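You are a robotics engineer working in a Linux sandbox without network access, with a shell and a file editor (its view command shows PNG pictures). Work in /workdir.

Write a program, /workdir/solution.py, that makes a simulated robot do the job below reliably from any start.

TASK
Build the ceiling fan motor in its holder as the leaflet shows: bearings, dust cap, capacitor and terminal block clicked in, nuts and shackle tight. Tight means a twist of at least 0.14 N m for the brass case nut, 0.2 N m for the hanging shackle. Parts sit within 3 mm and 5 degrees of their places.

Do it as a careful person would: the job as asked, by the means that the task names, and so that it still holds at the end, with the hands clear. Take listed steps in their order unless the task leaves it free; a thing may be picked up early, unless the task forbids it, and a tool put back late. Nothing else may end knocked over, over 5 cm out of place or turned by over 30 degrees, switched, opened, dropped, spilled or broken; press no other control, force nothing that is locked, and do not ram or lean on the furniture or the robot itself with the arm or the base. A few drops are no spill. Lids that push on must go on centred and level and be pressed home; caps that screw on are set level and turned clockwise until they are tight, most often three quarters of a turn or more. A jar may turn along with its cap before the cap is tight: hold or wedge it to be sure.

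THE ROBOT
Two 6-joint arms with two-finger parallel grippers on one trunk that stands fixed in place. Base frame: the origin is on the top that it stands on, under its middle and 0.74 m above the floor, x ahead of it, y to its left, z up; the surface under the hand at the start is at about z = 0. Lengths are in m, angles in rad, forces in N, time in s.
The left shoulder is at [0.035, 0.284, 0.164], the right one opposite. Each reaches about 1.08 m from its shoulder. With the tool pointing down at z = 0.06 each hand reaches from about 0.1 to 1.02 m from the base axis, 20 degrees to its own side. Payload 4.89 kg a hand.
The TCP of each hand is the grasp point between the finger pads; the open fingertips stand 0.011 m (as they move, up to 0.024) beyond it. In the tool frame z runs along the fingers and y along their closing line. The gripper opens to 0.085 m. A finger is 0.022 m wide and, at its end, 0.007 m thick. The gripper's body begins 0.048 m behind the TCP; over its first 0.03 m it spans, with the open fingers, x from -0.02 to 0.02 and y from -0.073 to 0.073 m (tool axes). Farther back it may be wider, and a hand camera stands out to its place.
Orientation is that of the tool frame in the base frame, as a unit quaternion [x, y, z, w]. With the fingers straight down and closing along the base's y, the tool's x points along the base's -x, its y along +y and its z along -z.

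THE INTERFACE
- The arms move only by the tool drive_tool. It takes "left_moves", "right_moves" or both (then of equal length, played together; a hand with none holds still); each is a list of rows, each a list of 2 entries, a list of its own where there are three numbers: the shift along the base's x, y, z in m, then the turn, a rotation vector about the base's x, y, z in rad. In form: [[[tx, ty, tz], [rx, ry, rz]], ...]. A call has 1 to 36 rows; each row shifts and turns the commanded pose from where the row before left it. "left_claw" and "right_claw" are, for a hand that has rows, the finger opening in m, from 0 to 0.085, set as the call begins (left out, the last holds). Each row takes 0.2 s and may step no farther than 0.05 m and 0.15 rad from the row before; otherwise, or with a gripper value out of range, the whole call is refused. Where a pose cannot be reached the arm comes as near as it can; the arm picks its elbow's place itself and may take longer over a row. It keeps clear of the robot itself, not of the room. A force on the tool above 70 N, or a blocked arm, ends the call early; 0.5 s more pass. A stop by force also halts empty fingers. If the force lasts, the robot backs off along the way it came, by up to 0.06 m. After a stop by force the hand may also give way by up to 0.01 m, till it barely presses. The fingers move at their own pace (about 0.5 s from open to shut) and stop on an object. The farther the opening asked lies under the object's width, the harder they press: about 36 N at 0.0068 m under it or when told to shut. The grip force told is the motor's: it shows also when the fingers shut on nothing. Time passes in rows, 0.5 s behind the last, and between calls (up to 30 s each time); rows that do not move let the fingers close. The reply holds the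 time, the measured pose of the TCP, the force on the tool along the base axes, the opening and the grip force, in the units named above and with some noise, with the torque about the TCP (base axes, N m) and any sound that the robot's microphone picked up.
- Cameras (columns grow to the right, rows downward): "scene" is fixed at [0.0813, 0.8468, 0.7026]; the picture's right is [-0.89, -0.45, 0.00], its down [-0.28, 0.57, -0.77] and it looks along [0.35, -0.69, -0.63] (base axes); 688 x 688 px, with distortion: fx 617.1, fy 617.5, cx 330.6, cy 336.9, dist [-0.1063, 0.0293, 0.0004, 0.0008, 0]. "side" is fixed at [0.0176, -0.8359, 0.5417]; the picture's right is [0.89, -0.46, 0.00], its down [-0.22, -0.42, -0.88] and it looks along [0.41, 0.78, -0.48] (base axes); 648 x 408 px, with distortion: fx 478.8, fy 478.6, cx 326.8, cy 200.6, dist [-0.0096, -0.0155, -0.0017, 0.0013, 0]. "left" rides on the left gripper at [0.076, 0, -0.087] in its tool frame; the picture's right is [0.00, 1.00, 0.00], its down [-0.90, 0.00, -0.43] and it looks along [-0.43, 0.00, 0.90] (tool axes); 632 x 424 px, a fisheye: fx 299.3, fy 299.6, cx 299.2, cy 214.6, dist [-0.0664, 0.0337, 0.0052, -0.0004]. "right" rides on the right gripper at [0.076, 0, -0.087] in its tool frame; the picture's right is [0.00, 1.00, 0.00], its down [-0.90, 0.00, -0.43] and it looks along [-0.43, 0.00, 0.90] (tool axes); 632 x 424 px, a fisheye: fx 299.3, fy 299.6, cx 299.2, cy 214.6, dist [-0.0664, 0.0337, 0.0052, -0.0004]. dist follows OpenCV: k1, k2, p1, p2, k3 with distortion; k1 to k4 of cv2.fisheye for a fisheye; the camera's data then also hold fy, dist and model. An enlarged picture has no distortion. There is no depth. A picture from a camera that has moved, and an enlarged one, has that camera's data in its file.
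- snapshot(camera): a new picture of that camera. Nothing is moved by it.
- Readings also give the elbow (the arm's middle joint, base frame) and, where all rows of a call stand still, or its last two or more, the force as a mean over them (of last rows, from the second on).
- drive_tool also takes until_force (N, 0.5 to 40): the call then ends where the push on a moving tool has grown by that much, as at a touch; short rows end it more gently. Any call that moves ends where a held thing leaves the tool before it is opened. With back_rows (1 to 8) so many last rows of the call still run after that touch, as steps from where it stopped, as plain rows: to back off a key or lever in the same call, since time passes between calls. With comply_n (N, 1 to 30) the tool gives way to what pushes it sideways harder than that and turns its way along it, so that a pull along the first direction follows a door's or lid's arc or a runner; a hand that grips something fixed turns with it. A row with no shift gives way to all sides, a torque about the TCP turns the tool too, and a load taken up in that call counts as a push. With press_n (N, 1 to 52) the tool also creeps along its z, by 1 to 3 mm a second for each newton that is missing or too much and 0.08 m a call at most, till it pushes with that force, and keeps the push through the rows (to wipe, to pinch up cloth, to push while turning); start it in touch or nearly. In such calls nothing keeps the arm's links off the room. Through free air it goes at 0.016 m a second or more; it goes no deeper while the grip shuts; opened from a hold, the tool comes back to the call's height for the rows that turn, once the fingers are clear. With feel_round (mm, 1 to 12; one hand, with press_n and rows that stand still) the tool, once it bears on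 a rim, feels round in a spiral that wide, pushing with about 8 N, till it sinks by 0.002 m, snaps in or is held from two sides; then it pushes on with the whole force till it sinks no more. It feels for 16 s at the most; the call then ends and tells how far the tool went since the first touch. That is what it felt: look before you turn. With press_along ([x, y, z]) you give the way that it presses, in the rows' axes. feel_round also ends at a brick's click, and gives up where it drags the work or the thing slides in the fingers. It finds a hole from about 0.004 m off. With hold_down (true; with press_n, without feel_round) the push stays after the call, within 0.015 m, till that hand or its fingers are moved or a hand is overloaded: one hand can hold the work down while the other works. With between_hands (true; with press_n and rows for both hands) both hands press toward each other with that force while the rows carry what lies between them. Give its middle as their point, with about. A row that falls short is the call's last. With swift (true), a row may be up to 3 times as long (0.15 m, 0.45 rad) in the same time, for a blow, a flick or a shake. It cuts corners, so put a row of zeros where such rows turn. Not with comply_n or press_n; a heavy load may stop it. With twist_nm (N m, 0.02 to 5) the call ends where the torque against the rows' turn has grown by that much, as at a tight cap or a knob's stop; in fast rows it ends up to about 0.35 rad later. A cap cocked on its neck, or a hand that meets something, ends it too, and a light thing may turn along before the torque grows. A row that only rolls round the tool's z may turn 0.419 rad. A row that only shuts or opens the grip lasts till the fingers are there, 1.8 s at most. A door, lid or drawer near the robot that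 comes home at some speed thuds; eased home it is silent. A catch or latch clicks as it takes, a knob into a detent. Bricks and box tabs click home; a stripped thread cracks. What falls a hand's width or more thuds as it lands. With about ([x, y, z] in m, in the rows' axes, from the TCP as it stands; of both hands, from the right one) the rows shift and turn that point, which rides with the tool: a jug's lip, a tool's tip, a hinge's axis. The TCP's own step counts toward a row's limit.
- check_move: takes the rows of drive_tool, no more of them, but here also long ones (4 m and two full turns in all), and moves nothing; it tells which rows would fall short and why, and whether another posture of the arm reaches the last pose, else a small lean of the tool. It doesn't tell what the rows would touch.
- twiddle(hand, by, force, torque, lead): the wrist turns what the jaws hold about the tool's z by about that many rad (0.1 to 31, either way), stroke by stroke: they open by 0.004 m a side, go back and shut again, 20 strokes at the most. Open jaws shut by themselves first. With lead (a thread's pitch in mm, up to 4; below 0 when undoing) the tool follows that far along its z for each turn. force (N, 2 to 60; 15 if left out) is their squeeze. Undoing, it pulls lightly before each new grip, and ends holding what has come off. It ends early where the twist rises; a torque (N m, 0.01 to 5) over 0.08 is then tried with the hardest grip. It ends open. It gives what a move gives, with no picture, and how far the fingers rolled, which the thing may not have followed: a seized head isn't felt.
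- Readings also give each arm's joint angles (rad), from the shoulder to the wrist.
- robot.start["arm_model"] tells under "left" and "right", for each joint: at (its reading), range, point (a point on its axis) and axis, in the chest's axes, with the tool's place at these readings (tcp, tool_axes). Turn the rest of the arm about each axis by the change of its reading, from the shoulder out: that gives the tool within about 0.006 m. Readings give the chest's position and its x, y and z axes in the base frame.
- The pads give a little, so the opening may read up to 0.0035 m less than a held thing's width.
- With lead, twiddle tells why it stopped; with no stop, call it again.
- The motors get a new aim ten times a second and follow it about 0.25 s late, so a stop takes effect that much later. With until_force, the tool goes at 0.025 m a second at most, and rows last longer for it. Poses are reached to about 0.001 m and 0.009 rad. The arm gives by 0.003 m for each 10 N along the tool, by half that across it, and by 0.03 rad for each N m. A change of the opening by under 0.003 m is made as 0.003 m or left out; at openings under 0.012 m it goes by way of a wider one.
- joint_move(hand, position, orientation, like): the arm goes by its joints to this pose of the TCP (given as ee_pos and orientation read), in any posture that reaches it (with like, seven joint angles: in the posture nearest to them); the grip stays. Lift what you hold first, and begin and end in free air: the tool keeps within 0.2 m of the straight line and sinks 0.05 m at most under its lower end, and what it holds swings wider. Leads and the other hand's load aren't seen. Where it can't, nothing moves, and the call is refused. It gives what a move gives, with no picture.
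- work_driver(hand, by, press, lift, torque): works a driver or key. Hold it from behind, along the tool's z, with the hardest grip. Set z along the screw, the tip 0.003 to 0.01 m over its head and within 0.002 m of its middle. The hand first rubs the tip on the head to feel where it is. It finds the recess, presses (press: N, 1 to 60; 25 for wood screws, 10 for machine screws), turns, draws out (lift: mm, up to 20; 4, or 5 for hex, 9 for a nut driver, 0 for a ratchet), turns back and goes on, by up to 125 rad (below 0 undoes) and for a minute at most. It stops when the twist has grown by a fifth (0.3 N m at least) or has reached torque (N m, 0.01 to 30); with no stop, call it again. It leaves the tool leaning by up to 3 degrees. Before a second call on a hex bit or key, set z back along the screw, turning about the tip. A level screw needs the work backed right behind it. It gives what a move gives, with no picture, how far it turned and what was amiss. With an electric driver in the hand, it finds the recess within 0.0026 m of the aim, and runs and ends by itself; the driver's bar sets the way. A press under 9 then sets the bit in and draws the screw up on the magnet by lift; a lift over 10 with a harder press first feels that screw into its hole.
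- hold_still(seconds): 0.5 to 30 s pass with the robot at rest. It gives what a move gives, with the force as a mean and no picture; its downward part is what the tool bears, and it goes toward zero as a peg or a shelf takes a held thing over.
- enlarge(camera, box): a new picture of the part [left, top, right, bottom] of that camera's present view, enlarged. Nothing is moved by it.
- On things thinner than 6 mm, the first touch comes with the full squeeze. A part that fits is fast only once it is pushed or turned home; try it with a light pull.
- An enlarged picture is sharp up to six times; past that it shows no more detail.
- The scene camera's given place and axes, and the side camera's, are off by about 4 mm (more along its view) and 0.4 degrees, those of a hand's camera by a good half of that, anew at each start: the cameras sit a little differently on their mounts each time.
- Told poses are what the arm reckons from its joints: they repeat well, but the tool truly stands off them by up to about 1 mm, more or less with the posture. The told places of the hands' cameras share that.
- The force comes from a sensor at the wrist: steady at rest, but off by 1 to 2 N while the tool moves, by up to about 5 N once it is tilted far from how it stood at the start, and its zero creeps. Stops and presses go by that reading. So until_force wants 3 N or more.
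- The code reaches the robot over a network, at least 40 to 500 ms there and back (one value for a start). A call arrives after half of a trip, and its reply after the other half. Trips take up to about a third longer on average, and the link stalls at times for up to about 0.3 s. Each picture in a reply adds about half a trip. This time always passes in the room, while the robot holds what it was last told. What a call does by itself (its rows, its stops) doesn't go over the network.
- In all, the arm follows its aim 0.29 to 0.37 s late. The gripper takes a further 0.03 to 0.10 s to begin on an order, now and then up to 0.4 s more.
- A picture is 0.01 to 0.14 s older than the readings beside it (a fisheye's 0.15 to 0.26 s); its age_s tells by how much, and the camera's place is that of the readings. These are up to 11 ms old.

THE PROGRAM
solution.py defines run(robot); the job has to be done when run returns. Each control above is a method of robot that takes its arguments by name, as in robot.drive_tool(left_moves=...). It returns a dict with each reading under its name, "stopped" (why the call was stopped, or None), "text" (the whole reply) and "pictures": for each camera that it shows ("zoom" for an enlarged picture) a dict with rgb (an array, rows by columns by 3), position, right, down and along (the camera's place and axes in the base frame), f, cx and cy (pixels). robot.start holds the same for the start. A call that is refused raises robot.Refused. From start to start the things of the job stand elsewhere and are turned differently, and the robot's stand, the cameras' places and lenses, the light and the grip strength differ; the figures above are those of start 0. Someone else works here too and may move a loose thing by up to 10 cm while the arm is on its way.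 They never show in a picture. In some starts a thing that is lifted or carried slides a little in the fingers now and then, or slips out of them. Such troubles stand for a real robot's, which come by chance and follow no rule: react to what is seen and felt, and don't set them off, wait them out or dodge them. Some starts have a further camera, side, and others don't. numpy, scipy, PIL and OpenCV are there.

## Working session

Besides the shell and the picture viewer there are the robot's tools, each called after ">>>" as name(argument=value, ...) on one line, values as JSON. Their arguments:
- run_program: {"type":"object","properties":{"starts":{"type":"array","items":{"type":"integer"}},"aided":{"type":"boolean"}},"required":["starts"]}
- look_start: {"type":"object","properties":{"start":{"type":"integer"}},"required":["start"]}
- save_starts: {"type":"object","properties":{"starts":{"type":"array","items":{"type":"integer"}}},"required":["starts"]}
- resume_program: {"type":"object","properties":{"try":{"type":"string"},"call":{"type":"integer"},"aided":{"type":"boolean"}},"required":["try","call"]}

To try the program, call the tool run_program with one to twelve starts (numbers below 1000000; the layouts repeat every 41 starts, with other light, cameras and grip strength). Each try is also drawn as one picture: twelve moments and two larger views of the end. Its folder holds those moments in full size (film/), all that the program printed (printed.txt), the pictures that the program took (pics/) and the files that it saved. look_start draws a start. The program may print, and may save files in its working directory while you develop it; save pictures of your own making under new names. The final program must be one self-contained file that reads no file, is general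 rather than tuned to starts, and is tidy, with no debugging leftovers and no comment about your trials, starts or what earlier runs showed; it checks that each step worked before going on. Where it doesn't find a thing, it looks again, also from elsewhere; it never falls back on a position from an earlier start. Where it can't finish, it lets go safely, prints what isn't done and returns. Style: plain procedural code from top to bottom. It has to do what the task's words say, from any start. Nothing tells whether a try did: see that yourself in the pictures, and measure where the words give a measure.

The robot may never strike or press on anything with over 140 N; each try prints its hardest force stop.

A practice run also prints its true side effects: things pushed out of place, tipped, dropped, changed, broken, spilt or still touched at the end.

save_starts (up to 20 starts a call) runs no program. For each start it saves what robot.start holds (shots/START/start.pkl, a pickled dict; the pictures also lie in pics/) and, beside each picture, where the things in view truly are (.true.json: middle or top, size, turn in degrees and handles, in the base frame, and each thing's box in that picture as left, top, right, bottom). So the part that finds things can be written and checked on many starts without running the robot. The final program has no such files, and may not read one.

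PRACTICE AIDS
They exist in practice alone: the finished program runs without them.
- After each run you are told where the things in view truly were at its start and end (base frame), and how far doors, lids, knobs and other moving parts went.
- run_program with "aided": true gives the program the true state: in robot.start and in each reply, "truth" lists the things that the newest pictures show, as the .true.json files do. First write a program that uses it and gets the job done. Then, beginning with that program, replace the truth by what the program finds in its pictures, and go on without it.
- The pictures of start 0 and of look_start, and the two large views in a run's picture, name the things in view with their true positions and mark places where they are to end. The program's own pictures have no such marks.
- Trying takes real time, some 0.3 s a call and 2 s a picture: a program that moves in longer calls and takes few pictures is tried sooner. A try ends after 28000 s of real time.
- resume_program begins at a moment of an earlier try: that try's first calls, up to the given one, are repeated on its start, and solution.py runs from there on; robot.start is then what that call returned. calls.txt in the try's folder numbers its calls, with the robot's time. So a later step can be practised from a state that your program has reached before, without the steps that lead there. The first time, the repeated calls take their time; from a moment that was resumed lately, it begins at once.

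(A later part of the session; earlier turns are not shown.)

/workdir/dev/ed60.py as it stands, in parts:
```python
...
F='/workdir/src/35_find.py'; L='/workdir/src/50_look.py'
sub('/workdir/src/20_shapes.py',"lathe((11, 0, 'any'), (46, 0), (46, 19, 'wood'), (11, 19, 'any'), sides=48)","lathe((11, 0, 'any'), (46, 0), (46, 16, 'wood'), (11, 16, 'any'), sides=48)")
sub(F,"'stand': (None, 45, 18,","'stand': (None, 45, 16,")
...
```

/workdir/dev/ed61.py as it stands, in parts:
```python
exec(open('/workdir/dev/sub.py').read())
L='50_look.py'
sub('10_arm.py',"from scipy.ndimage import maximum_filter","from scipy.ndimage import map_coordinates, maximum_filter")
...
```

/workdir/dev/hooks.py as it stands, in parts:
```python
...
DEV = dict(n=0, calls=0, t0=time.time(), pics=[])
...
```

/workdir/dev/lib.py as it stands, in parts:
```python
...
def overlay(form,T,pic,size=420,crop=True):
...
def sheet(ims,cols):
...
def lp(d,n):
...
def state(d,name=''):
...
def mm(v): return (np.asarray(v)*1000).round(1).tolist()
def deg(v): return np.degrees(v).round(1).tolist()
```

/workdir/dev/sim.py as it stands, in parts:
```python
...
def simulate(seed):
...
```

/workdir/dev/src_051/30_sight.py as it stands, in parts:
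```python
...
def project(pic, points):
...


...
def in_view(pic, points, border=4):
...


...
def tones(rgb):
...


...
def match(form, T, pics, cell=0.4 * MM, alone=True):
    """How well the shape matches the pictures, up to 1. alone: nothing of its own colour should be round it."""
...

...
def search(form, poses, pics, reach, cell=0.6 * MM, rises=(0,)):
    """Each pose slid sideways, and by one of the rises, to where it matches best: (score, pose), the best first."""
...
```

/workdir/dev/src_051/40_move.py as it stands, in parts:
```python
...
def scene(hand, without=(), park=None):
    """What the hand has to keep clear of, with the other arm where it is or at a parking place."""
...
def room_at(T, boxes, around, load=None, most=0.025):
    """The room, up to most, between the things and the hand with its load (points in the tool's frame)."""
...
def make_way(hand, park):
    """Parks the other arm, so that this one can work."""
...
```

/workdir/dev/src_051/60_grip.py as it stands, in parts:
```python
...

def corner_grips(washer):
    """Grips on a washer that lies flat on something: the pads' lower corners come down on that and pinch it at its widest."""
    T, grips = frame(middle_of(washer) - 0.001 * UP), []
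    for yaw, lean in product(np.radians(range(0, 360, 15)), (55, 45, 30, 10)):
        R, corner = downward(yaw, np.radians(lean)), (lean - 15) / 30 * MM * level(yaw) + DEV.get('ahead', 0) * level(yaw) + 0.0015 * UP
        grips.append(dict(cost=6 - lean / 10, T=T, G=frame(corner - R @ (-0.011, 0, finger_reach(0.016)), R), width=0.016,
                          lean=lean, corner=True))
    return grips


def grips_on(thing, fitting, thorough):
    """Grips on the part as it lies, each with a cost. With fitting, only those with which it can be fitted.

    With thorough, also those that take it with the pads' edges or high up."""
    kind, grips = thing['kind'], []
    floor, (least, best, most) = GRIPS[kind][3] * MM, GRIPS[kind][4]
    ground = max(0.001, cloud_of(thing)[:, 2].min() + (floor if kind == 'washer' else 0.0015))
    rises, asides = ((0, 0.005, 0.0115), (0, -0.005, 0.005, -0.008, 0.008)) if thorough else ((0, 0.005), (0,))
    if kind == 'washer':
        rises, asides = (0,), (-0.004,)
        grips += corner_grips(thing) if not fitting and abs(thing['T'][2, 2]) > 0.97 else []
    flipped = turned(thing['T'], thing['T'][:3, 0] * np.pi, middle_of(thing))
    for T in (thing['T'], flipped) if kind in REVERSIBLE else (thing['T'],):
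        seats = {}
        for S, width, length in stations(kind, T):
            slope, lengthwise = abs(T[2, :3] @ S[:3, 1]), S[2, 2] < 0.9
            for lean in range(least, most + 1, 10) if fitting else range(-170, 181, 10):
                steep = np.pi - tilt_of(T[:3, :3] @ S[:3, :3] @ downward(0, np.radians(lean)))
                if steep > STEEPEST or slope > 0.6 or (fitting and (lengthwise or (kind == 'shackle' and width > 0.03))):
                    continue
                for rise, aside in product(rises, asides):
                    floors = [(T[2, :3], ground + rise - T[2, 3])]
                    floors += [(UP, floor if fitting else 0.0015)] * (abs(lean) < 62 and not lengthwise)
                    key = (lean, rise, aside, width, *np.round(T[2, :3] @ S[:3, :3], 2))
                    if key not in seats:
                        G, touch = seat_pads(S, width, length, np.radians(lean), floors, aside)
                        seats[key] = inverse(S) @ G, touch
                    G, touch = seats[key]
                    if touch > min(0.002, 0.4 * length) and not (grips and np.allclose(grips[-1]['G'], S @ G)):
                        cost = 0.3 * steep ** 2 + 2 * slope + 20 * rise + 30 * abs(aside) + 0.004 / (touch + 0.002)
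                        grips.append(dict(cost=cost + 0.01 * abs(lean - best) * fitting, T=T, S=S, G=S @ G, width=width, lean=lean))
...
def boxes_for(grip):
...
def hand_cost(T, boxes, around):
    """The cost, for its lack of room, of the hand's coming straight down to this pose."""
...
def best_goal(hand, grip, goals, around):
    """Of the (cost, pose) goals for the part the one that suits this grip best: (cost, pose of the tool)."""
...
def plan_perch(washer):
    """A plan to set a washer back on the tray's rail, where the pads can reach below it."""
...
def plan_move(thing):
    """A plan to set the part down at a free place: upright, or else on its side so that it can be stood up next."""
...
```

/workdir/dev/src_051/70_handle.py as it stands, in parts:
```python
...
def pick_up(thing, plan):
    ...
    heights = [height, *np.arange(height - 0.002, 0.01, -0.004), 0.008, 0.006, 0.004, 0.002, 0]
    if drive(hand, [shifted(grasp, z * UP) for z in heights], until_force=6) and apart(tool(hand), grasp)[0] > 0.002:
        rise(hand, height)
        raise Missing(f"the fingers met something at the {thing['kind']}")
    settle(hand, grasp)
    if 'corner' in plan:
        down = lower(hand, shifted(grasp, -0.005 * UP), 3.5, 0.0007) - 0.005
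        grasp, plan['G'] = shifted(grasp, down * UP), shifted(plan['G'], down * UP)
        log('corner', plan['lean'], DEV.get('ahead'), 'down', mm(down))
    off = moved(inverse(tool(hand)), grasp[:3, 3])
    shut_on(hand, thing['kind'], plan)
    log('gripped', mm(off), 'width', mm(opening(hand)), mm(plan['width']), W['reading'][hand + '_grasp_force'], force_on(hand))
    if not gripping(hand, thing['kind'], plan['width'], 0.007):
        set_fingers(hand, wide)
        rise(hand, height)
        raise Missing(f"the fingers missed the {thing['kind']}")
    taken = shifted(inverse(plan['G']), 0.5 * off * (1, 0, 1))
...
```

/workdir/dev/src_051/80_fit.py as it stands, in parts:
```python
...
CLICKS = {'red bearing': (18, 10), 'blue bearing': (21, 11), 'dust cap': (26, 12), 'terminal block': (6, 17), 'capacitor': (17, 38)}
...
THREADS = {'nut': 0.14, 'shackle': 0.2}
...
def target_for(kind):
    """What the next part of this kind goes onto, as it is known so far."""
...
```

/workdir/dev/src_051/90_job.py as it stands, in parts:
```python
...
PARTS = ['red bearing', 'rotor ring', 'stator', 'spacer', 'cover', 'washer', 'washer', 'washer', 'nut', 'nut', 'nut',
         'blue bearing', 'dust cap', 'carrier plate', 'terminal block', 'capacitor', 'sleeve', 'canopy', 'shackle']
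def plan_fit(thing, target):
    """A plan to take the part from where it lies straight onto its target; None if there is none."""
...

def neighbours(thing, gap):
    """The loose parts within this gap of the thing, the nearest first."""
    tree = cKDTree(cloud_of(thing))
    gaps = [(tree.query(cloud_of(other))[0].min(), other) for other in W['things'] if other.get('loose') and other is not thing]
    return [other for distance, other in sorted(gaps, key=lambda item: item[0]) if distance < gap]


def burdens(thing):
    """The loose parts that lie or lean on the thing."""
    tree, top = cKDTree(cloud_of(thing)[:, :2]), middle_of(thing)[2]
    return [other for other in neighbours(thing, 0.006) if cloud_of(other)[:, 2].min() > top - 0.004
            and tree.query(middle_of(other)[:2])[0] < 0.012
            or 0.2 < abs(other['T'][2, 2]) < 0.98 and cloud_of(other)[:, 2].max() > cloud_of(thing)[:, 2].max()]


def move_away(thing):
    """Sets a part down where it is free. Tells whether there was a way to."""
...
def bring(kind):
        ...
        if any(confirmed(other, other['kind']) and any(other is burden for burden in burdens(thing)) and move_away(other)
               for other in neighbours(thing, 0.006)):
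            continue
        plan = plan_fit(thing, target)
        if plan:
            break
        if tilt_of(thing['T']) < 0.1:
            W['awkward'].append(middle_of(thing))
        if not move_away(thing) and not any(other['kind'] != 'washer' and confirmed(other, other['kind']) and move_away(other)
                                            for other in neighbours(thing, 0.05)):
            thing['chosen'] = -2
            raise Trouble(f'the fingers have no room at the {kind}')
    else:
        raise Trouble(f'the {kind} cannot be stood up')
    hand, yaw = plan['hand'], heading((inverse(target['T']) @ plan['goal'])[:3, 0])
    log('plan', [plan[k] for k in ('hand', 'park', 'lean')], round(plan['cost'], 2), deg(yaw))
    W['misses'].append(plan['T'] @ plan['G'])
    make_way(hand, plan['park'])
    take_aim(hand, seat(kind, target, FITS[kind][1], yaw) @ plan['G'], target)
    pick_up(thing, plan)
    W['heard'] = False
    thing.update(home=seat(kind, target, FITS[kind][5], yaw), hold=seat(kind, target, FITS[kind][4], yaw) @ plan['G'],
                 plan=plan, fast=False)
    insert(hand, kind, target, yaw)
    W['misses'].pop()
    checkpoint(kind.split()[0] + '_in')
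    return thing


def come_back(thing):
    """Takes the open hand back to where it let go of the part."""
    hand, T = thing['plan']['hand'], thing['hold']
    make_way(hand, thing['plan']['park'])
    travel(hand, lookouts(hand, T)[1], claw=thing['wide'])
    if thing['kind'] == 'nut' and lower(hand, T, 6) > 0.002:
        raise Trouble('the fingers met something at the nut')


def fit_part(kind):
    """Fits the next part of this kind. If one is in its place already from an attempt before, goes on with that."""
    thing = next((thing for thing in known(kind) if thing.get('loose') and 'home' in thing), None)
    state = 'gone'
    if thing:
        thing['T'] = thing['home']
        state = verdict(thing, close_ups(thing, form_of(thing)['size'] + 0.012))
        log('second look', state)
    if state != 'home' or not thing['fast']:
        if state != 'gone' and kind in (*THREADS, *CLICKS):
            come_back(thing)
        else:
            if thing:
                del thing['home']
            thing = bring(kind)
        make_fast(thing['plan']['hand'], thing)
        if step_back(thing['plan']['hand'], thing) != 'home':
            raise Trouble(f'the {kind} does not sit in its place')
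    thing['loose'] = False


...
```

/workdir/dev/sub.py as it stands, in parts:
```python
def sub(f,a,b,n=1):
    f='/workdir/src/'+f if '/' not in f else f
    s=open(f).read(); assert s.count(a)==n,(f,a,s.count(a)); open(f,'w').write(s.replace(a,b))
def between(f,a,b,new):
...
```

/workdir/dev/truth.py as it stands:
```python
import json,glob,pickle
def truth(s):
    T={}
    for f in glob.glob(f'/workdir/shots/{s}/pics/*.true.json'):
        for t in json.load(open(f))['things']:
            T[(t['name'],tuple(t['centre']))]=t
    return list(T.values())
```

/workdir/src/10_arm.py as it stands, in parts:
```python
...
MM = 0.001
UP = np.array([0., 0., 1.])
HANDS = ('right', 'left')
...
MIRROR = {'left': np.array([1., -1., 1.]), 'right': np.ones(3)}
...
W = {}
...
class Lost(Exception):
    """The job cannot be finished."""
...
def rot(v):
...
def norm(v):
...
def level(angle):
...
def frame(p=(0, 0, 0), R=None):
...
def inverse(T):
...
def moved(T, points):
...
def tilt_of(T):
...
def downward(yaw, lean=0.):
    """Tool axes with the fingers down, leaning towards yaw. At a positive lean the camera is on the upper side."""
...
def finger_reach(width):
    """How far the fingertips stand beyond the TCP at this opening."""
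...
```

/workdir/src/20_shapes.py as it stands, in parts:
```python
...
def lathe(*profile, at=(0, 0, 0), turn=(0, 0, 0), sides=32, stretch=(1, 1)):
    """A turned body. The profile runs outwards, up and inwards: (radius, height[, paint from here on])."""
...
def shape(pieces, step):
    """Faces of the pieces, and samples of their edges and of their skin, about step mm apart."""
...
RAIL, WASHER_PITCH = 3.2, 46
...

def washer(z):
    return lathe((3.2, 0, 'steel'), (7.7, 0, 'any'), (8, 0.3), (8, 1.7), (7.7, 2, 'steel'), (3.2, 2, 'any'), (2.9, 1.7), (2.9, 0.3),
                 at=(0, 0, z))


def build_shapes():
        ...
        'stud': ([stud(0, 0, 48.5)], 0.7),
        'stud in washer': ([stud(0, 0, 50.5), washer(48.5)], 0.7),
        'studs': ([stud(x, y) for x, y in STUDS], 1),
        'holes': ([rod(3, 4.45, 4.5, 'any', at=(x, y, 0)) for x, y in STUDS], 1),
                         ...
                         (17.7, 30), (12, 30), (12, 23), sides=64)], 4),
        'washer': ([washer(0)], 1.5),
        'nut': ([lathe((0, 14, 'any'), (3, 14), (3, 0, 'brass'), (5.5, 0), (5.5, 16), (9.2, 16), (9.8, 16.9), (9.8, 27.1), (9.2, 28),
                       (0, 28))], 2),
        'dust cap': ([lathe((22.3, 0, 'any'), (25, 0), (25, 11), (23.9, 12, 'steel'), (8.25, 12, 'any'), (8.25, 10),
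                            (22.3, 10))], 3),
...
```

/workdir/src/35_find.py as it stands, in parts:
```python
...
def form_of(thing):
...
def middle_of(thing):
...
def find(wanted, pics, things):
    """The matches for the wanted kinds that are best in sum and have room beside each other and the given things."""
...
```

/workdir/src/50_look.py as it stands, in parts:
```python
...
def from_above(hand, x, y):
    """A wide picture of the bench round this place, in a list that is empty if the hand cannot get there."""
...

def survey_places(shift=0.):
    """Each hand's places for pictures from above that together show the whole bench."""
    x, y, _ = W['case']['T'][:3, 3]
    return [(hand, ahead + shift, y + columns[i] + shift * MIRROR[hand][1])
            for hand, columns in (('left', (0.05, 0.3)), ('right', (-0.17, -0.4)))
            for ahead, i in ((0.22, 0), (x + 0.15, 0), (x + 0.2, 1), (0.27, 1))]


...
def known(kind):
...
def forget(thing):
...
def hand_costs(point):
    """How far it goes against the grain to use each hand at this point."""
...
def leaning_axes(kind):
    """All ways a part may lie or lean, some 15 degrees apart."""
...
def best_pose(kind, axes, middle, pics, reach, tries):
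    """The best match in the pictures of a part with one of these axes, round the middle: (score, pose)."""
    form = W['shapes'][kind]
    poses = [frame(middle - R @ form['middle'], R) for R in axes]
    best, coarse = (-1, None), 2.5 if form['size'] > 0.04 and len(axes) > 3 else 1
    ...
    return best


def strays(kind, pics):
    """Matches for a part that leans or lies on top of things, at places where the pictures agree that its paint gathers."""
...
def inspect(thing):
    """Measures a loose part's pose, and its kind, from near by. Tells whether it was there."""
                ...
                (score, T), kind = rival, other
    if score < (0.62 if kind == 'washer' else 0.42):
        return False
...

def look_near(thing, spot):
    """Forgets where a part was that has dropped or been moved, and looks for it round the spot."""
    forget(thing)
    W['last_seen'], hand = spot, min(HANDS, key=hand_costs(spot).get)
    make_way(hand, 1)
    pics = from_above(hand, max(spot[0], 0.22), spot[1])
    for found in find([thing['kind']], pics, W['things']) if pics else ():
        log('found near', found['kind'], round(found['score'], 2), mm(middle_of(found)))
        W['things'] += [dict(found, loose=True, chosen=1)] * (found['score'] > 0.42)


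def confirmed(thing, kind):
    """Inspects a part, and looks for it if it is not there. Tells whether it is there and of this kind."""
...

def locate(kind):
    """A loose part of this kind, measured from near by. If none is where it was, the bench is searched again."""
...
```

```bash
cd /workdir && cat > dev/t62.py <<'E'
exec(open('/workdir/dev/lib.py').read())
def log(*a): pass
d='/workdir/runs/051_start49'; state(d,'survey'); W['shapes']=SH; W['layers']={}
p=np.array([437,-385,18])*MM; pics=[]
for i in range(106,135):
    try: pic=lp(d,i)
    except Exception: continue
    if in_view(pic,p,10): print(pic['name'],mm(pic['eye']), round(pic['f']/norm(pic['eye']-p)/1000,1), (tones(pic['rgb'])[tuple(np.round(project(pic,p+(0.004,0,0))[::-1]).astype(int))]-W['bench'][pic['hand']]).round(2)); pics.append(pic)
pics=[lp(d,i) for i in (111,112,113)]
tips=[level(a*2*np.pi/n)*angle for angle,n in ((0.55,12),(0.8,12),(1.05,18),(1.3,24),(1.57,24)) for a in range(n)]
ims=[]
for paint in ('steel','metal','grey'):
    SH['washer']=shape([lathe((3.2, 0, paint), (7.7, 0, 'any'), (8, 0.3), (8, 1.7), (7.7, 2, paint), (3.2, 2, 'any'), (2.9, 1.7), (2.9, 0.3))],1.5)
    for q in (p,np.array([473.6, -398.5, 16])*MM,np.array([560.9, -377.7, 2.0])*MM):
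        s,T=best_pose('washer',[rot(t) for t in tips],q,pics,0.009,3); print(paint,round(s,2),mm(T[:3,3]),deg(tilt_of(T)))
        if paint=='metal': ims+=[overlay(SH['washer'],T,pic,250) for pic in pics]
sheet(ims,3)
E
python3 dev/t62.py
```

```text
p109 [480.7, -411.6, 229.2] 5.9 [-0.36 -0.05 -0.06]
p110 [423.9, -312.7, 205.8] 9.1 [-0.25 -0.09 -0.17]
p111 [404.4, -398.7, 413.8] 1.3 [-0.49 -0.01 -0.07]
p112 [444.9, -291.3, 413.5] 1.2 [-0.2  -0.08 -0.16]
p113 [494.9, -521.4, 414.0] 1.2 [-0.43  0.03  0.06]
p114 [271.8, -521.3, 413.9] 1.3 [-0.18 -0.02  0.06]
p120 [471.2, -412.0, 229.6] 6.0 [-0.49 -0.08 -0.1 ]
p122 [434.9, -400.1, 228.7] 6.1 [-0.38 -0.05 -0.08]
p123 [434.9, -285.4, 204.1] 8.7 [-0.08 -0.13 -0.19]
p126 [260.7, -461.7, 414.6] 1.2 [-0.19 -0.    0.04]
p127 [554.7, -461.5, 413.6] 1.2 [-0.46 -0.   -0.05]
p128 [504.5, -231.4, 414.1] 1.2 [-0.2  -0.12 -0.18]
p129 [280.9, -231.6, 413.8] 1.2 [-0.88 -0.13 -0.25]
steel 0.49 [427.1, -395.9, 32.1] 91.4
steel 0.51 [473.8, -398.5, 10.7] 31.9
steel 0.57 [556.3, -378.8, 5.9] 57.0
metal 0.4 [434.8, -386.2, 22.7] 91.1
metal 0.54 [473.8, -398.5, 10.6] 31.7
metal 0.5 [556.5, -378.9, 7.6] 61.6
grey 0.49 [427.1, -395.9, 32.1] 91.4
grey 0.53 [473.8, -398.5, 10.7] 31.9
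grey 0.53 [556.5, -378.9, 7.6] 61.6
```

View /workdir/dev/m.png

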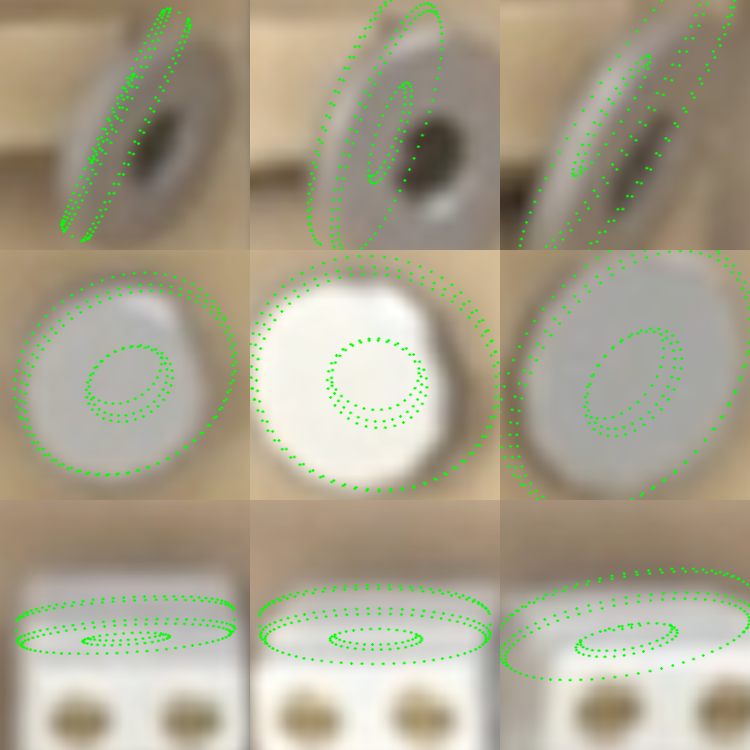

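```bash
cd /workdir && cat > dev/t63.py <<'E'
exec(open('/workdir/dev/lib.py').read())
def log(*a): pass
d='/workdir/runs/051_start49'; state(d,'survey'); W['shapes']=SH; W['layers']={}
p=np.array([436,-385,19])*MM; ims=[]
tips=[level(a*2*np.pi/n)*angle for angle,n in ((0,1),(0.27,6),(0.55,12),(0.8,12),(1.05,18)) for a in range(n)]
for pair in ((109,110),(122,123)):
    pics=[lp(d,i) for i in pair]
    for q in (p,np.array([473.6, -398.5, 20])*MM):
        s,T=best_pose('washer',[rot(t) for t in tips],q,pics,0.012,6); print(round(s,2),mm(T[:3,3]),deg(tilt_of(T)),[round(match(SH['washer'],T,[x],alone=False),2) for x in pics])
        ims+=[overlay(SH['washer'],T,pic,300) for pic in pics]
d='/workdir/runs/051_start51'; state(d,'survey'); W['shapes']=SH; W['layers']={}
pics=[lp(d,i) for i in (43,44)]
t=time.time(); s,T=best_pose('rotor ring',leaning_axes('rotor ring'),np.array([310.6,-24.6,46])*MM,pics,0.012,6); print(round(s,2),mm(moved(T,SH['rotor ring']['middle'])),deg(tilt_of(T)),time.time()-t)
ims+=[overlay(SH['rotor ring'],T,pic,300) for pic in pics]
sheet(ims,4)
E
python3 dev/t63.py
```

```text
0.47 [436.1, -386.2, 17.6] 52.5 [0.4, 0.54]
0.47 [475.0, -400.0, 10.7] 37.8 [0.57, 0.58]
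0.58 [436.2, -386.1, 17.4] 52.1 [0.38, 0.78]
0.56 [474.5, -398.4, 11.5] 30.4 [0.58, 0.66]
0.82 [309.8, -24.3, 50.6] 10.5 1.273782730102539
```

View /workdir/dev/m.png

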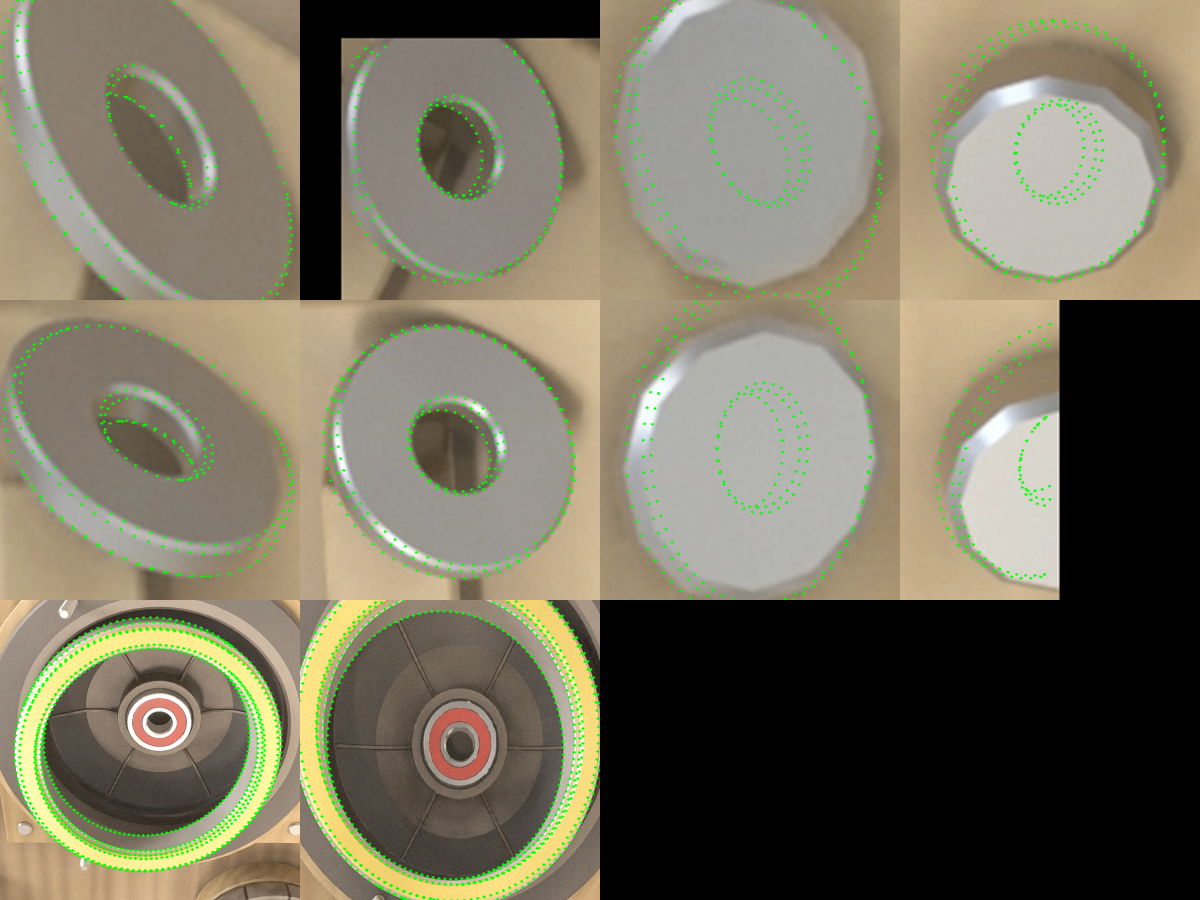

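```bash
cd /workdir && cat > dev/ed62.py <<'E'
exec(open('/workdir/dev/sub.py').read())
sub('20_shapes.py','''def washer(z):
    return lathe((3.2, 0, 'steel'), (7.7, 0, 'any'), (8, 0.3), (8, 1.7), (7.7, 2, 'steel'), (3.2, 2, 'any'), (2.9, 1.7), (2.9, 0.3),''','''def washer(z, paint='steel'):
    return lathe((3.2, 0, paint), (7.7, 0, 'any'), (8, 0.3), (8, 1.7), (7.7, 2, paint), (3.2, 2, 'any'), (2.9, 1.7), (2.9, 0.3),''')
sub('20_shapes.py','''        'washer': ([washer(0)], 1.5),
''','''        'washer': ([washer(0)], 1.5),
        'mirroring washer': ([washer(0, 'any')], 1.5),
''')
sub('50_look.py','''(score, pose)."""
    form = W['shapes'][kind]
''','''(score, pose)."""
    form = W['shapes']['mirroring washer' if kind == 'washer' else kind]
''')
E
python3 dev/ed62.py; python3 dev/t63.py; python3 dev/t61.py 43 45 46 47 49 50
cat > dev/t64.py <<'E'
exec(open('/workdir/dev/lib.py').read())
import re
def log(*a): pass
out=[]
for s in (41,42,43,44,45,46,47,48,49,50,53):
    d=f'/workdir/runs/051_start{s}'; state(d,'survey'); W['shapes']=SH; W['layers']={}; seen_=0
    for l in open(d+'/log.txt'):
        m=re.search(r"inspect washer -> (.*?) p(\d+) ([-\d.]+) (\[.*?\])",l)
        if m and (m[1]=='washer' or seen_<3):
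            seen_+=m[1]!='washer'
            n=int(m[2])+1; pics=[lp(d,i) for i in (n-1,n)]; q=np.array(eval(m[4]))*MM
            sc,T=best_pose('washer',[np.eye(3)],q,pics,0.01,2)
            if sc<0.72 or m[1]!='washer': sc2,T=best_pose('washer',leaning_axes('washer'),q,pics,0.012,6)
            else: sc2=0
            out.append((m[1],round(sc,2),round(sc2,2),float(m[3]),s,n,mm(T[:3,3]+0.001*T[:3,2]-q),deg(tilt_of(T))))
for o in sorted(o for o in out if o[0]=='washer')[:12]: print(o)
print(np.median([o[1] for o in out if o[0]=='washer']), np.abs([o[6] for o in out if o[0]=='washer']).max(0), max(o[7] for o in out if o[0]=='washer'))
for o in sorted((o for o in out if o[0]!='washer'),key=lambda o:-o[2])[:8]: print(o)
E
python3 dev/t64.py
```

```text
0.63 [436.1, -386.2, 17.6] 52.5 [0.4, 0.54]
0.43 [475.3, -399.7, 10.7] 31.8 [0.56, 0.59]
0.62 [436.2, -386.1, 17.4] 52.0 [0.37, 0.78]
0.48 [476.4, -400.0, 11.4] 38.7 [0.56, 0.63]
0.82 [309.8, -24.3, 50.6] 10.5 1.322033405303955
43 ['p116', 'p112', 'p115'] [np.float64(0.0), np.float64(0.13), np.float64(0.1)] 19 4.6 s
    3 0.78 [394.1, -179.8, 17.2] 12.3 <== TRUE
    11 0.63 [510.1, -372.8, 28.5] 55.6 
    9 0.61 [438.6, -20.2, 49.9] 2.1 
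    10 0.61 [438.6, -20.2, 49.9] 2.1 
    5 0.6 [602.4, -374.8, 7.1] 49.4 
45 ['p100', 'p103'] [np.float64(0.0), np.float64(0.16)] 8 1.5 s
    1 0.78 [385.1, -210.1, 17.4] 11.4 <== TRUE
    0 0.56 [415.8, -340.9, 15.3] 19.1 
    7 0.4 [401.2, -318.1, 72.8] 54.4 
    3 0.32 [381.6, -230.9, 108.4] 45.5 
    5 0.32 [366.2, -202.4, 118.2] 44.7 
46 ['p116', 'p106', 'p109'] [np.float64(0.0), np.float64(0.1), np.float64(0.11)] 20 4.8 s
    1 0.75 [414.8, -290.0, 16.9] 18.8 <== TRUE
    2 0.65 [437.8, -120.8, 50.7] 3.3 
    3 0.65 [437.8, -120.9, 50.7] 2.4 
    0 0.56 [506.8, -401.4, 13.7] 19.7 
    9 0.46 [340.7, -393.9, -2.7] 58.3 
47 ['p117', 'p104', 'p115'] [np.float64(0.0), np.float64(0.08), np.float64(0.18)] 6 1.7 s
    3 0.91 [375.5, -159.5, 49.8] 5.8 <== TRUE
    0 0.72 [388.8, -120.2, 50.2] 6.3 
    1 0.39 [290.3, -57.7, 84.2] 42.5 
    2 0.31 [394.7, -199.6, 14.4] 17.2 
    4 0.29 [396.1, -39.6, 12.2] 49.6 
49 ['p111', 'p112', 'p127'] [np.float64(0.0), np.float64(0.11), np.float64(0.16)] 9 2.2 s
    7 0.53 [435.9, -385.1, 19.0] 50.1 <== TRUE
    0 0.52 [474.7, -397.7, 12.4] 17.4 
    2 0.46 [561.4, -379.4, 7.7] 47.9 
    1 0.43 [580.7, -378.6, 11.9] 48.7 
    4 0.42 [476.2, -437.1, 23.0] 23.0 
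50 ['p125', 'p112', 'p126'] [np.float64(0.0), np.float64(0.13), np.float64(0.1)] 19 3.9 s
    2 0.86 [340.4, 9.0, 69.2] 9.0 <== TRUE
    8 0.7 [98.8, -72.2, 5.7] 5.1 
    5 0.69 [98.3, -72.2, 4.5] 2.2 
    9 0.69 [97.5, -72.3, 2.8] 5.4 
    10 0.64 [101.2, -71.6, 9.7] 16.2 
('washer', 0.74, 0, 0.84, 42, 94, [-0.0, -0.0, -0.0], 5.1)
('washer', 0.75, 0, 0.85, 42, 98, [0.0, 0.0, 0.0], 4.9)
('washer', 0.78, 0, 0.87, 48, 70, [-0.0, -0.0, 0.9], 2.1)
('washer', 0.78, 0, 0.88, 48, 109, [-0.0, 0.0, -0.0], 1.9)
('washer', 0.79, 0, 0.88, 50, 98, [-0.0, -0.0, -0.3], 3.5)
('washer', 0.8, 0, 0.89, 48, 80, [-0.0, 0.0, 1.1], 0.7)
('washer', 0.81, 0, 0.88, 43, 108, [0.1, 0.0, 0.7], 2.7)
('washer', 0.81, 0, 0.89, 43, 72, [-0.0, 0.1, 0.3], 1.4)
('washer', 0.81, 0, 0.89, 48, 101, [-0.1, -0.1, 0.4], 1.5)
('washer', 0.82, 0, 0.86, 50, 90, [-0.1, 0.0, 1.2], 1.0)
('washer', 0.82, 0, 0.89, 53, 122, [0.0, -0.1, -0.1], 4.6)
('washer', 0.82, 0, 0.9, 42, 88, [0.0, 0.1, 1.1], 1.0)
0.86 [0.3 0.2 1.6] 5.1
('NOT THERE', 0.68, 0.68, 0.35, 41, 134, [0.9, -1.9, -2.8], 4.3)
('NOT THERE', 0.66, 0.67, 0.33, 42, 137, [-2.1, -0.0, -3.4], 3.7)
('NOT THERE', 0.64, 0.65, 0.26, 41, 124, [13.5, -11.2, -2.0], 3.1)
('NOT THERE', 0.63, 0.64, 0.33, 43, 127, [-0.9, -0.9, -2.9], 3.6)
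('NOT THERE', 0.46, 0.63, 0.39, 49, 123, [-0.2, -1.8, -2.7], 51.1)
('NOT THERE', 0.14, 0.59, 0.26, 50, 124, [-8.8, 15.1, -2.5], 10.6)
('NOT THERE', 0.38, 0.5, 0.48, 49, 121, [1.2, -3.9, -10.1], 36.0)
('NOT THERE', 0.46, 0.47, 0.42, 41, 122, [-0.3, -2.0, -10.7], 30.9)
```

```bash
cd /workdir && cat > dev/ed63.py <<'E'
exec(open('/workdir/dev/sub.py').read())
L='50_look.py'
sub(L,"if score < (0.62 if kind == 'washer' else 0.42):","if score < (0.55 if kind == 'washer' else 0.42):")
sub(L,"""* (found['score'] > 0.42)
""","""* (found['score'] > 0.5)
""")
between(L,"def locate(kind):",None,'''def accounted_for(thing):
    """Tells whether another small part is known to be where this one seems to be."""
    return any(other is not thing and norm(middle_of(other) - middle_of(thing)) < 0.35 * form_of(other)['size'] < 0.014
               for other in W['things'])


def sightings(kind):
    """Matches for a part from all over the bench, from where it was last seen outwards. The doubtful ones come last."""
    near, doubtful = W['last_seen'], []
    places = sorted(survey_places(), key=lambda place: norm(near[:2] - place[1:]))
    for hand, x, y in [place_over(near)] + places:
        make_way(hand, 1)
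        pics = [pic for ahead, aside in ((0, 0), (0.07, 0.06), (0.07, -0.06)) for pic in from_above(hand, x + ahead, y + aside)]
        for thing in sorted(find([kind], pics, W['things']) + strays(kind, pics) if pics else [], key=lambda thing: -thing['score']):
            if thing['score'] > 0.5 and not accounted_for(thing):
                yield thing
            elif thing['score'] > 0.3 and not accounted_for(thing):
                doubtful.append(thing)
    yield from sorted(doubtful, key=lambda thing: -thing['score'])[:12]


def locate(kind):
    """A loose part of this kind, measured from near by. If none is where it was, the bench is searched again."""
    for _ in range(4):
        loose = [thing for thing in known(kind) if thing.get('loose')]
        if loose:
            thing = max(loose, key=lambda thing: thing['score'] + (thing['T'][2, 2] > 0.95) + thing.get('chosen', 0))
            if confirmed(thing, kind):
                return thing
    tried = []
    for thing in sightings(kind):
        if all(norm(middle_of(thing) - spot) > 0.008 for spot in tried):
            log('found again', kind, round(thing['score'], 2), mm(middle_of(thing)), deg(tilt_of(thing['T'])))
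            tried.append(middle_of(thing))
            thing['loose'] = True
            W['things'].append(thing)
            if not inspect(thing) or accounted_for(thing):
                forget(thing)
            elif thing['kind'] == kind:
                return thing
    raise Lost(f'the {kind} cannot be found')
''')
sub(L,'''def look_near(thing, spot):
    """Forgets where a part was that has dropped or been moved, and looks for it round the spot."""
    forget(thing)
    W['last_seen'], hand = spot, min(HANDS, key=hand_costs(spot).get)
    make_way(hand, 1)
    pics = from_above(hand, max(spot[0], 0.22), spot[1])
''','''def place_over(spot):
    """The hand and the place for a picture from above that shows the spot."""
    return min(HANDS, key=hand_costs(spot).get), max(spot[0], 0.22), spot[1]


def look_near(thing, spot):
    """Forgets where a part was that has dropped or been moved, and looks for it round the spot."""
    forget(thing)
    W['last_seen'], (hand, x, y) = spot, place_over(spot)
    make_way(hand, 1)
    pics = from_above(hand, x, y)
''')
sub(L,'''def survey_places(shift=0.):''','''def survey_places():''')
sub(L,'''    return [(hand, ahead + shift, y + columns[i] + shift * MIRROR[hand][1])
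            for hand, columns in (('left', (0.05, 0.3)), ('right', (-0.17, -0.4)))
''','''    return [(hand, ahead, y + columns[i]) for hand, columns in (('left', (0.05, 0.3)), ('right', (-0.17, -0.4)))
''')
G='60_grip.py'
sub(G,'''        R, corner = downward(yaw, np.radians(lean)), (lean - 15) / 30 * MM * level(yaw) + DEV.get('ahead', 0) * level(yaw) + 0.0015 * UP
        grips.append(dict(cost=6 - lean / 10, T=T, G=frame(corner - R @ (-0.011, 0, finger_reach(0.016)), R), width=0.016,
                          lean=lean, corner=True))''','''        R, corner = downward(yaw, np.radians(lean)), (lean - 15) / 30 * MM * level(yaw) + 0.0015 * UP
        grips.append(dict(cost=6 - lean / 10 + 10 * abs(washer['T'][:3, 2] @ R[:, 1]), T=T, width=0.016, lean=lean, corner=True,
                          G=frame(corner - R @ (-0.011, 0, finger_reach(0.016)), R)))''')
sub(G,'''        rises, asides = (0,), (-0.004,)
        grips += corner_grips(thing) if not fitting and abs(thing['T'][2, 2]) > 0.97 else []''','''        rises, asides = (0, 0.0055), (-0.004,) if fitting else (0, -0.004, 0.004, -0.007, 0.007)
        grips += corner_grips(thing) if not fitting and abs(thing['T'][2, 2]) > 0.93 else []''')
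sub(G,"floors += [(UP, floor if fitting else 0.0015)]","floors += [(UP, floor if fitting else min(floor, 0.0015))]")
sub('70_handle.py',"log('corner', plan['lean'], DEV.get('ahead'), 'down', mm(down))","log('corner', plan['lean'], 'down', mm(down))")
E
python3 dev/ed63.py; cat dev/t55.py; sed -i '/_corner_grips/d; /^def corner_grips/d' dev/drop.py; tail -3 dev/drop.py
```

```text
import sys; SEEDS=list(map(int,sys.argv[1:])); sys.argv=['x']
exec(open('/workdir/dev/sim.py').read().replace("if __name__=='__main__':","if 0:"))
PARTS[:]=PARTS[:5]
for seed in SEEDS:
    simulate(seed); rng=np.random.default_rng(seed); c=W['case']['T'][:3,3]; w=known('washer')[0]; W['perches']=[middle_of(w)-.001*UP]
    for n in range(14):
        p=c+(rng.uniform(-.15,.155),rng.uniform(-.4,.1),0)
        things=[o for o in W['things'] if o is not w]
        tops=np.vstack([cloud_of(o) for o in things]); near=tops[norm((tops-p)[:,:2])<.008]
        z=near[:,2].max() if len(near) else 0
        w['T']=frame(p+z*UP); t=time.time(); plan=plan_fit(w,target_for('washer')) or plan_perch(w)
        print(mm(p-c+z*UP), plan and (plan['hand'],plan['lean'],round(plan['cost'],1),'corner' in plan), round(time.time()-t,1), 'gap',round(cKDTree(tops[:,:2]).query(p[:2])[0]*1e3))
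            thing['slipped'] = True
            return 'a held thing left the tool'
    return _drive(hand, poses, claw, wait, **options)
```

```bash
cd /workdir && cat > dev/ed64.py <<'E'
exec(open('/workdir/dev/sub.py').read())
G='60_grip.py'
sub(G,'''    """Grips on a washer that lies flat on something: the pads' lower corners come down on that and pinch it at its widest."""
    T, grips = frame(middle_of(washer) - 0.001 * UP), []
    for yaw, lean in product(np.radians(range(0, 360, 15)), (55, 45, 30, 10)):
''','''    """Grips on a washer that lies flat on something: the pads' lower corners come down on that and pinch it at its widest.

    The hand leans far, unless it lacks the room and nothing can be moved aside."""
    T, grips = frame(middle_of(washer) - 0.001 * UP), []
    for yaw, lean in product(np.radians(range(0, 360, 15)), (55, 45) if crowd_round(washer) else (55, 45, 35, 20)):
''')
J='90_job.py'
src=open('/workdir/src/'+J).read()
a=src.index('def neighbours('); b=src.index('def burdens(')
block=src[a:b]; sub(J,block,'')
sub(G,'def corner_grips(',block+'''def crowd_round(thing):
    """The parts near the thing that could be moved aside."""
    return [other for other in neighbours(thing, 0.05) if other['kind'] != 'washer']


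def corner_grips(''')
sub(J,'''        if not move_away(thing) and not any(other['kind'] != 'washer' and confirmed(other, other['kind']) and move_away(other)
                                            for other in neighbours(thing, 0.05)):
''','''        if not move_away(thing) and not any(confirmed(other, other['kind']) and move_away(other) for other in crowd_round(thing)):
''')
sub(J,'''plan=plan, fast=False)''','''plan=plan, fast=False, returns=0)''')
sub(J,'''    hand, T = thing['plan']['hand'], thing['hold']
''','''    hand, T = thing['plan']['hand'], thing['hold']
    thing['returns'] += 1
''')
sub(J,"if state != 'gone' and kind in (*THREADS, *CLICKS):","if state != 'gone' and (kind in THREADS or kind in CLICKS and (state == 'home' or thing['returns'] < 2)):")
E
python3 dev/ed64.py
cat > dev/t65.py <<'E'
import sys; SEEDS=list(map(int,sys.argv[1:])); sys.argv=['x']
exec(open('/workdir/dev/sim.py').read().replace("if __name__=='__main__':","if 0:"))
ALL=list(PARTS)
def show(name,w):
    t=time.time(); plan=plan_fit(w,target_for(w['kind'])); how='fit'
    if not plan: plan=plan_perch(w) if w['kind']=='washer' else plan_move(w); how='move'
    print('  ',name, plan and (how,plan['hand'],plan['lean'],round(plan['cost'],1),'corner' in plan,deg(np.pi-tilt_of(plan['T']@plan['G']))), round(time.time()-t,1))
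for seed in SEEDS:
    PARTS[:]=ALL[:5]
    simulate(seed); rng=np.random.default_rng(seed); c=W['case']['T'][:3,3]; w=known('washer')[0]; W['perches']=[middle_of(w)-.001*UP]
    tray=known('tray')[0]['T']; T0=w['T']; y0=moved(inverse(tray),middle_of(w))[1]
    show('rail',w)
    for side in (1,-1):
        for ang in (32,45,60):
            a=np.radians(ang); R=rot((0,side*a,0)); cx=RAIL+side*(3.5+8/np.tan(a)-8*np.cos(a)+np.sin(a)); cz=12+8*np.sin(a)+np.cos(a)
            w['T']=tray@frame(np.array([cx*MM,y0,cz*MM])-R@(0,0,.001),R); show(f'lean {side} {ang}',w)
    for r,z,tl in ((72,48.5,0),(32,67.8,7),(52,63.7,17)):
        for yaw in (1,3,5):
            w['T']=frame(c+r*MM*level(yaw)+z*MM*UP,rot(np.radians(tl)*level(yaw+np.pi/2))); show(f'cover r{r} yaw {yaw}',w)
    w['T']=frame(known('stand')[0]['T'][:3,3]+(0.025,0,0.016)); show('stand',w); w['T']=T0
    PARTS[:]=ALL[:1]; simulate(seed); c=W['case']['T'][:3,3]; w=known('rotor ring')[0]
    for yaw in (0,2,4):
        R=rot(0.18*level(yaw)); w['T']=frame(c+0.006*level(yaw+np.pi/2)+0.0505*UP-R@(0,0,.01),R); show(f'ring {yaw}',w)
E
N=200 python3 dev/t65.py 1 2 2>&1 | tail -50
```

```text
1 [366.2, -24.1] 8s/3 rlrrl mv:red,spa 
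   rail ('fit', 'right', 0, np.float64(2.5), False, 0.1) 0.2
   lean 1 32 None 2.3
   lean 1 45 None 1.5
   lean 1 60 None 1.1
   lean -1 32 None 2.3
   lean -1 45 None 1.4
   lean -1 60 None 1.2
   cover r72 yaw 1 ('move', 'right', 55, np.float64(2.2), True, 55.0) 1.2
   cover r72 yaw 3 None 1.2
   cover r72 yaw 5 ('move', 'right', 55, np.float64(2.1), True, 55.0) 1.2
   cover r32 yaw 1 ('move', 'right', 55, np.float64(2.1), True, 55.0) 2.5
   cover r32 yaw 3 ('move', 'left', 55, np.float64(3.4), True, 55.0) 2.7
   cover r32 yaw 5 ('move', 'right', 55, np.float64(2.0), True, 55.0) 2.6
   cover r52 yaw 1 ('move', 'right', 55, np.float64(2.2), True, 55.0) 2.4
   cover r52 yaw 3 ('move', 'right', 45, np.float64(3.7), True, 45.0) 2.5
   cover r52 yaw 5 ('move', 'right', 55, np.float64(2.0), True, 55.0) 2.4
   stand ('move', 'right', 55, np.float64(2.0), True, 55.0) 1.0
1 [366.2, -24.1] 3s/2 r mv:red 
   ring 0 ('fit', 'right', 0, np.float64(1.6), False, 10.3) 0.7
   ring 2 ('fit', 'right', 0, np.float64(1.6), False, 10.3) 0.7
   ring 4 ('fit', 'right', 0, np.float64(1.6), False, 10.3) 0.6
2 [368.5, -19.2] 5s/1 rlrrl mv: 
   rail ('fit', 'right', 0, np.float64(2.6), False, 0.1) 0.2
   lean 1 32 None 2.4
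   lean 1 45 None 1.7
   lean 1 60 None 1.3
   lean -1 32 None 2.3
   lean -1 45 None 1.4
   lean -1 60 None 1.3
   cover r72 yaw 1 ('move', 'right', 55, np.float64(2.3), True, 55.0) 1.2
   cover r72 yaw 3 None 1.2
   cover r72 yaw 5 ('move', 'right', 55, np.float64(2.1), True, 55.0) 1.1
   cover r32 yaw 1 ('move', 'right', 55, np.float64(2.1), True, 55.0) 2.5
   cover r32 yaw 3 ('move', 'left', 55, np.float64(3.6), True, 55.0) 2.6
   cover r32 yaw 5 ('move', 'right', 55, np.float64(2.1), True, 55.0) 2.4
   cover r52 yaw 1 ('move', 'right', 55, np.float64(2.1), True, 55.0) 2.2
   cover r52 yaw 3 ('move', 'right', 45, np.float64(3.7), True, 45.0) 2.3
   cover r52 yaw 5 ('move', 'right', 55, np.float64(2.1), True, 55.0) 2.1
   stand ('move', 'right', 55, np.float64(2.0), True, 55.0) 0.9
2 [368.5, -19.2] 2s/1 r mv: 
   ring 0 ('fit', 'right', 0, np.float64(1.6), False, 10.3) 0.7
   ring 2 ('fit', 'right', 0, np.float64(1.6), False, 10.3) 0.7
   ring 4 ('fit', 'right', 0, np.float64(1.6), False, 10.3) 0.6
```

```bash
cd /workdir && cat > dev/t66.py <<'E'
import sys; sys.argv=['x']
exec(open('/workdir/dev/sim.py').read().replace("if __name__=='__main__':","if 0:"))
ALL=list(PARTS); PARTS[:]=ALL[:5]
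simulate(1); c=W['case']['T'][:3,3]; w=known('washer')[0]; W['perches']=[middle_of(w)-.001*UP]
tray=known('tray')[0]['T']; T0=w['T']; y0=moved(inverse(tray),middle_of(w))[1]; print(mm(moved(inverse(tray),middle_of(w))))
for ang in (32,45,60):
    side=1; a=np.radians(ang); R=rot((0,side*a,0)); cx=RAIL+side*(3.5+8/np.tan(a)-8*np.cos(a)+np.sin(a)); cz=12+8*np.sin(a)+np.cos(a)
    w['T']=tray@frame(np.array([cx*MM,y0,cz*MM])-R@(0,0,.001),R); around=scene('right',[w],0)
    gs=grips_on(w,False,False); rooms=[room_at(g['T']@g['G'],boxes_for(g),around,most=0.01) for g in gs]
    print(ang,round(cx,1),round(cz,1),len(gs))
    for i in np.argsort(rooms)[::-1][:5]:
        g=gs[i]; T=g['T']@g['G']; print('  ',round(rooms[i]*1000,2),g['lean'],deg(np.pi-tilt_of(T)),mm(moved(inverse(T),middle_of(w))),round(hand_cost(T,boxes_for(g),around),2),best_goal('right',g,[(0, frame(W['perches'][0], rot(np.radians(yaw) * UP))) for yaw in range(0,360,15)],around)[0])
E
N=200 python3 dev/t66.py; sed -n '/^def hand_boxes/,/^def own_gap/p' src/10_arm.py
```

```text
1 [366.2, -24.1] 8s/3 rlrrl mv:red,spa 
[3.2, -45.9, 21.4]
32 13.2 17.1 626
   1.84 -40 9.2 [7.0, 0.0, 21.5] 0.81 0.5776388738712499
   1.84 140 9.2 [7.0, 0.0, 21.5] 0.81 inf
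   1.84 -140 9.2 [-7.0, -0.0, 21.5] 0.81 inf
   1.84 40 9.2 [-7.0, -0.0, 21.5] 0.81 0.45704528405406014
   1.75 -120 29.2 [-9.0, 0.0, 21.5] 0.86 inf
45 9.8 18.4 624
   0.0 -10 53.5 [7.0, 0.0, 19.5] inf 0.5646527518109898
   0.0 10 34.2 [3.0, 0.0, 21.5] inf 0.47232731222001334
   0.0 160 23.8 [7.0, 0.0, 21.0] inf inf
   0.0 40 11.0 [-7.0, 0.0, 20.5] inf 0.4575972534061685
   0.0 180 43.8 [-7.0, 0.0, 21.5] inf inf
60 8.2 19.4 638
   0.0 20 38.8 [-3.0, 0.0, 21.5] inf 0.526521339021884
   0.0 30 28.8 [-6.0, 0.0, 21.0] inf 0.5227884592644283
   0.0 50 8.8 [-7.0, 0.0, 20.5] inf 0.46619202587193437
   0.0 40 18.8 [-7.0, 0.0, 20.5] inf 0.4575972534061685
   0.0 30 28.8 [-7.0, 0.0, 21.5] inf 0.46231736792745404
def hand_boxes(width, shut=None):
    """Low and high corners of boxes that fill the hand while it shuts from width to shut. The pads come first."""
    shut = width if shut is None else shut
    tip, root = finger_reach(shut) / MM, finger_reach(width) / MM - 37.5
    a, b = shut / 2 / MM, width / 2 / MM
    finger = [(-11, a, root, 11, b + 7, tip), (-8, a + 7, root, 8, b + 14, tip - 6),
              (-14, a + 1, root - 22, 14, b + 36, root + 4)]
    boxes = [box for x0, y0, z0, x1, y1, z1 in finger
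             for box in ((x0, y0, z0, x1, y1, z1), (x0, -y1, z0, x1, -y0, z1))]
    span = 67 + b / 5
    boxes += [(-21, -span, -100, 21, span, -46), (-21, a - 8, -50, 21, b + 20, root - 8),
              (-21, -b - 20, -50, 21, 8 - a, root - 8), (-40, -32, -160, 40, 32, -98), (-26, -41, -160, 26, 41, -98),
              (-58, -22, -122, -30, 22, -80), (62, -17, -116, 101, 17, -79), (38, -8, -128, 75, 8, -100)]
    return np.array(boxes).reshape(-1, 2, 3) * MM


def box_gaps(boxes, points):
    """Distance of every point from every box."""
    middle, half = np.float32([boxes.mean(1), (boxes[:, 1] - boxes[:, 0]) / 2])[..., None]
    squares = 0
    for i, along in enumerate(np.ascontiguousarray(points.T, np.float32)):
        squares = squares + np.maximum(abs(along - middle[:, i]) - half[:, i], 0) ** 2
    return np.sqrt(squares)


def ball_gap(a, b):
    return (norm(a[:, None, :3] - b[:, :3]) - a[:, None, 3] - b[:, 3]).min()


def own_gap(T, balls, boxes):
```

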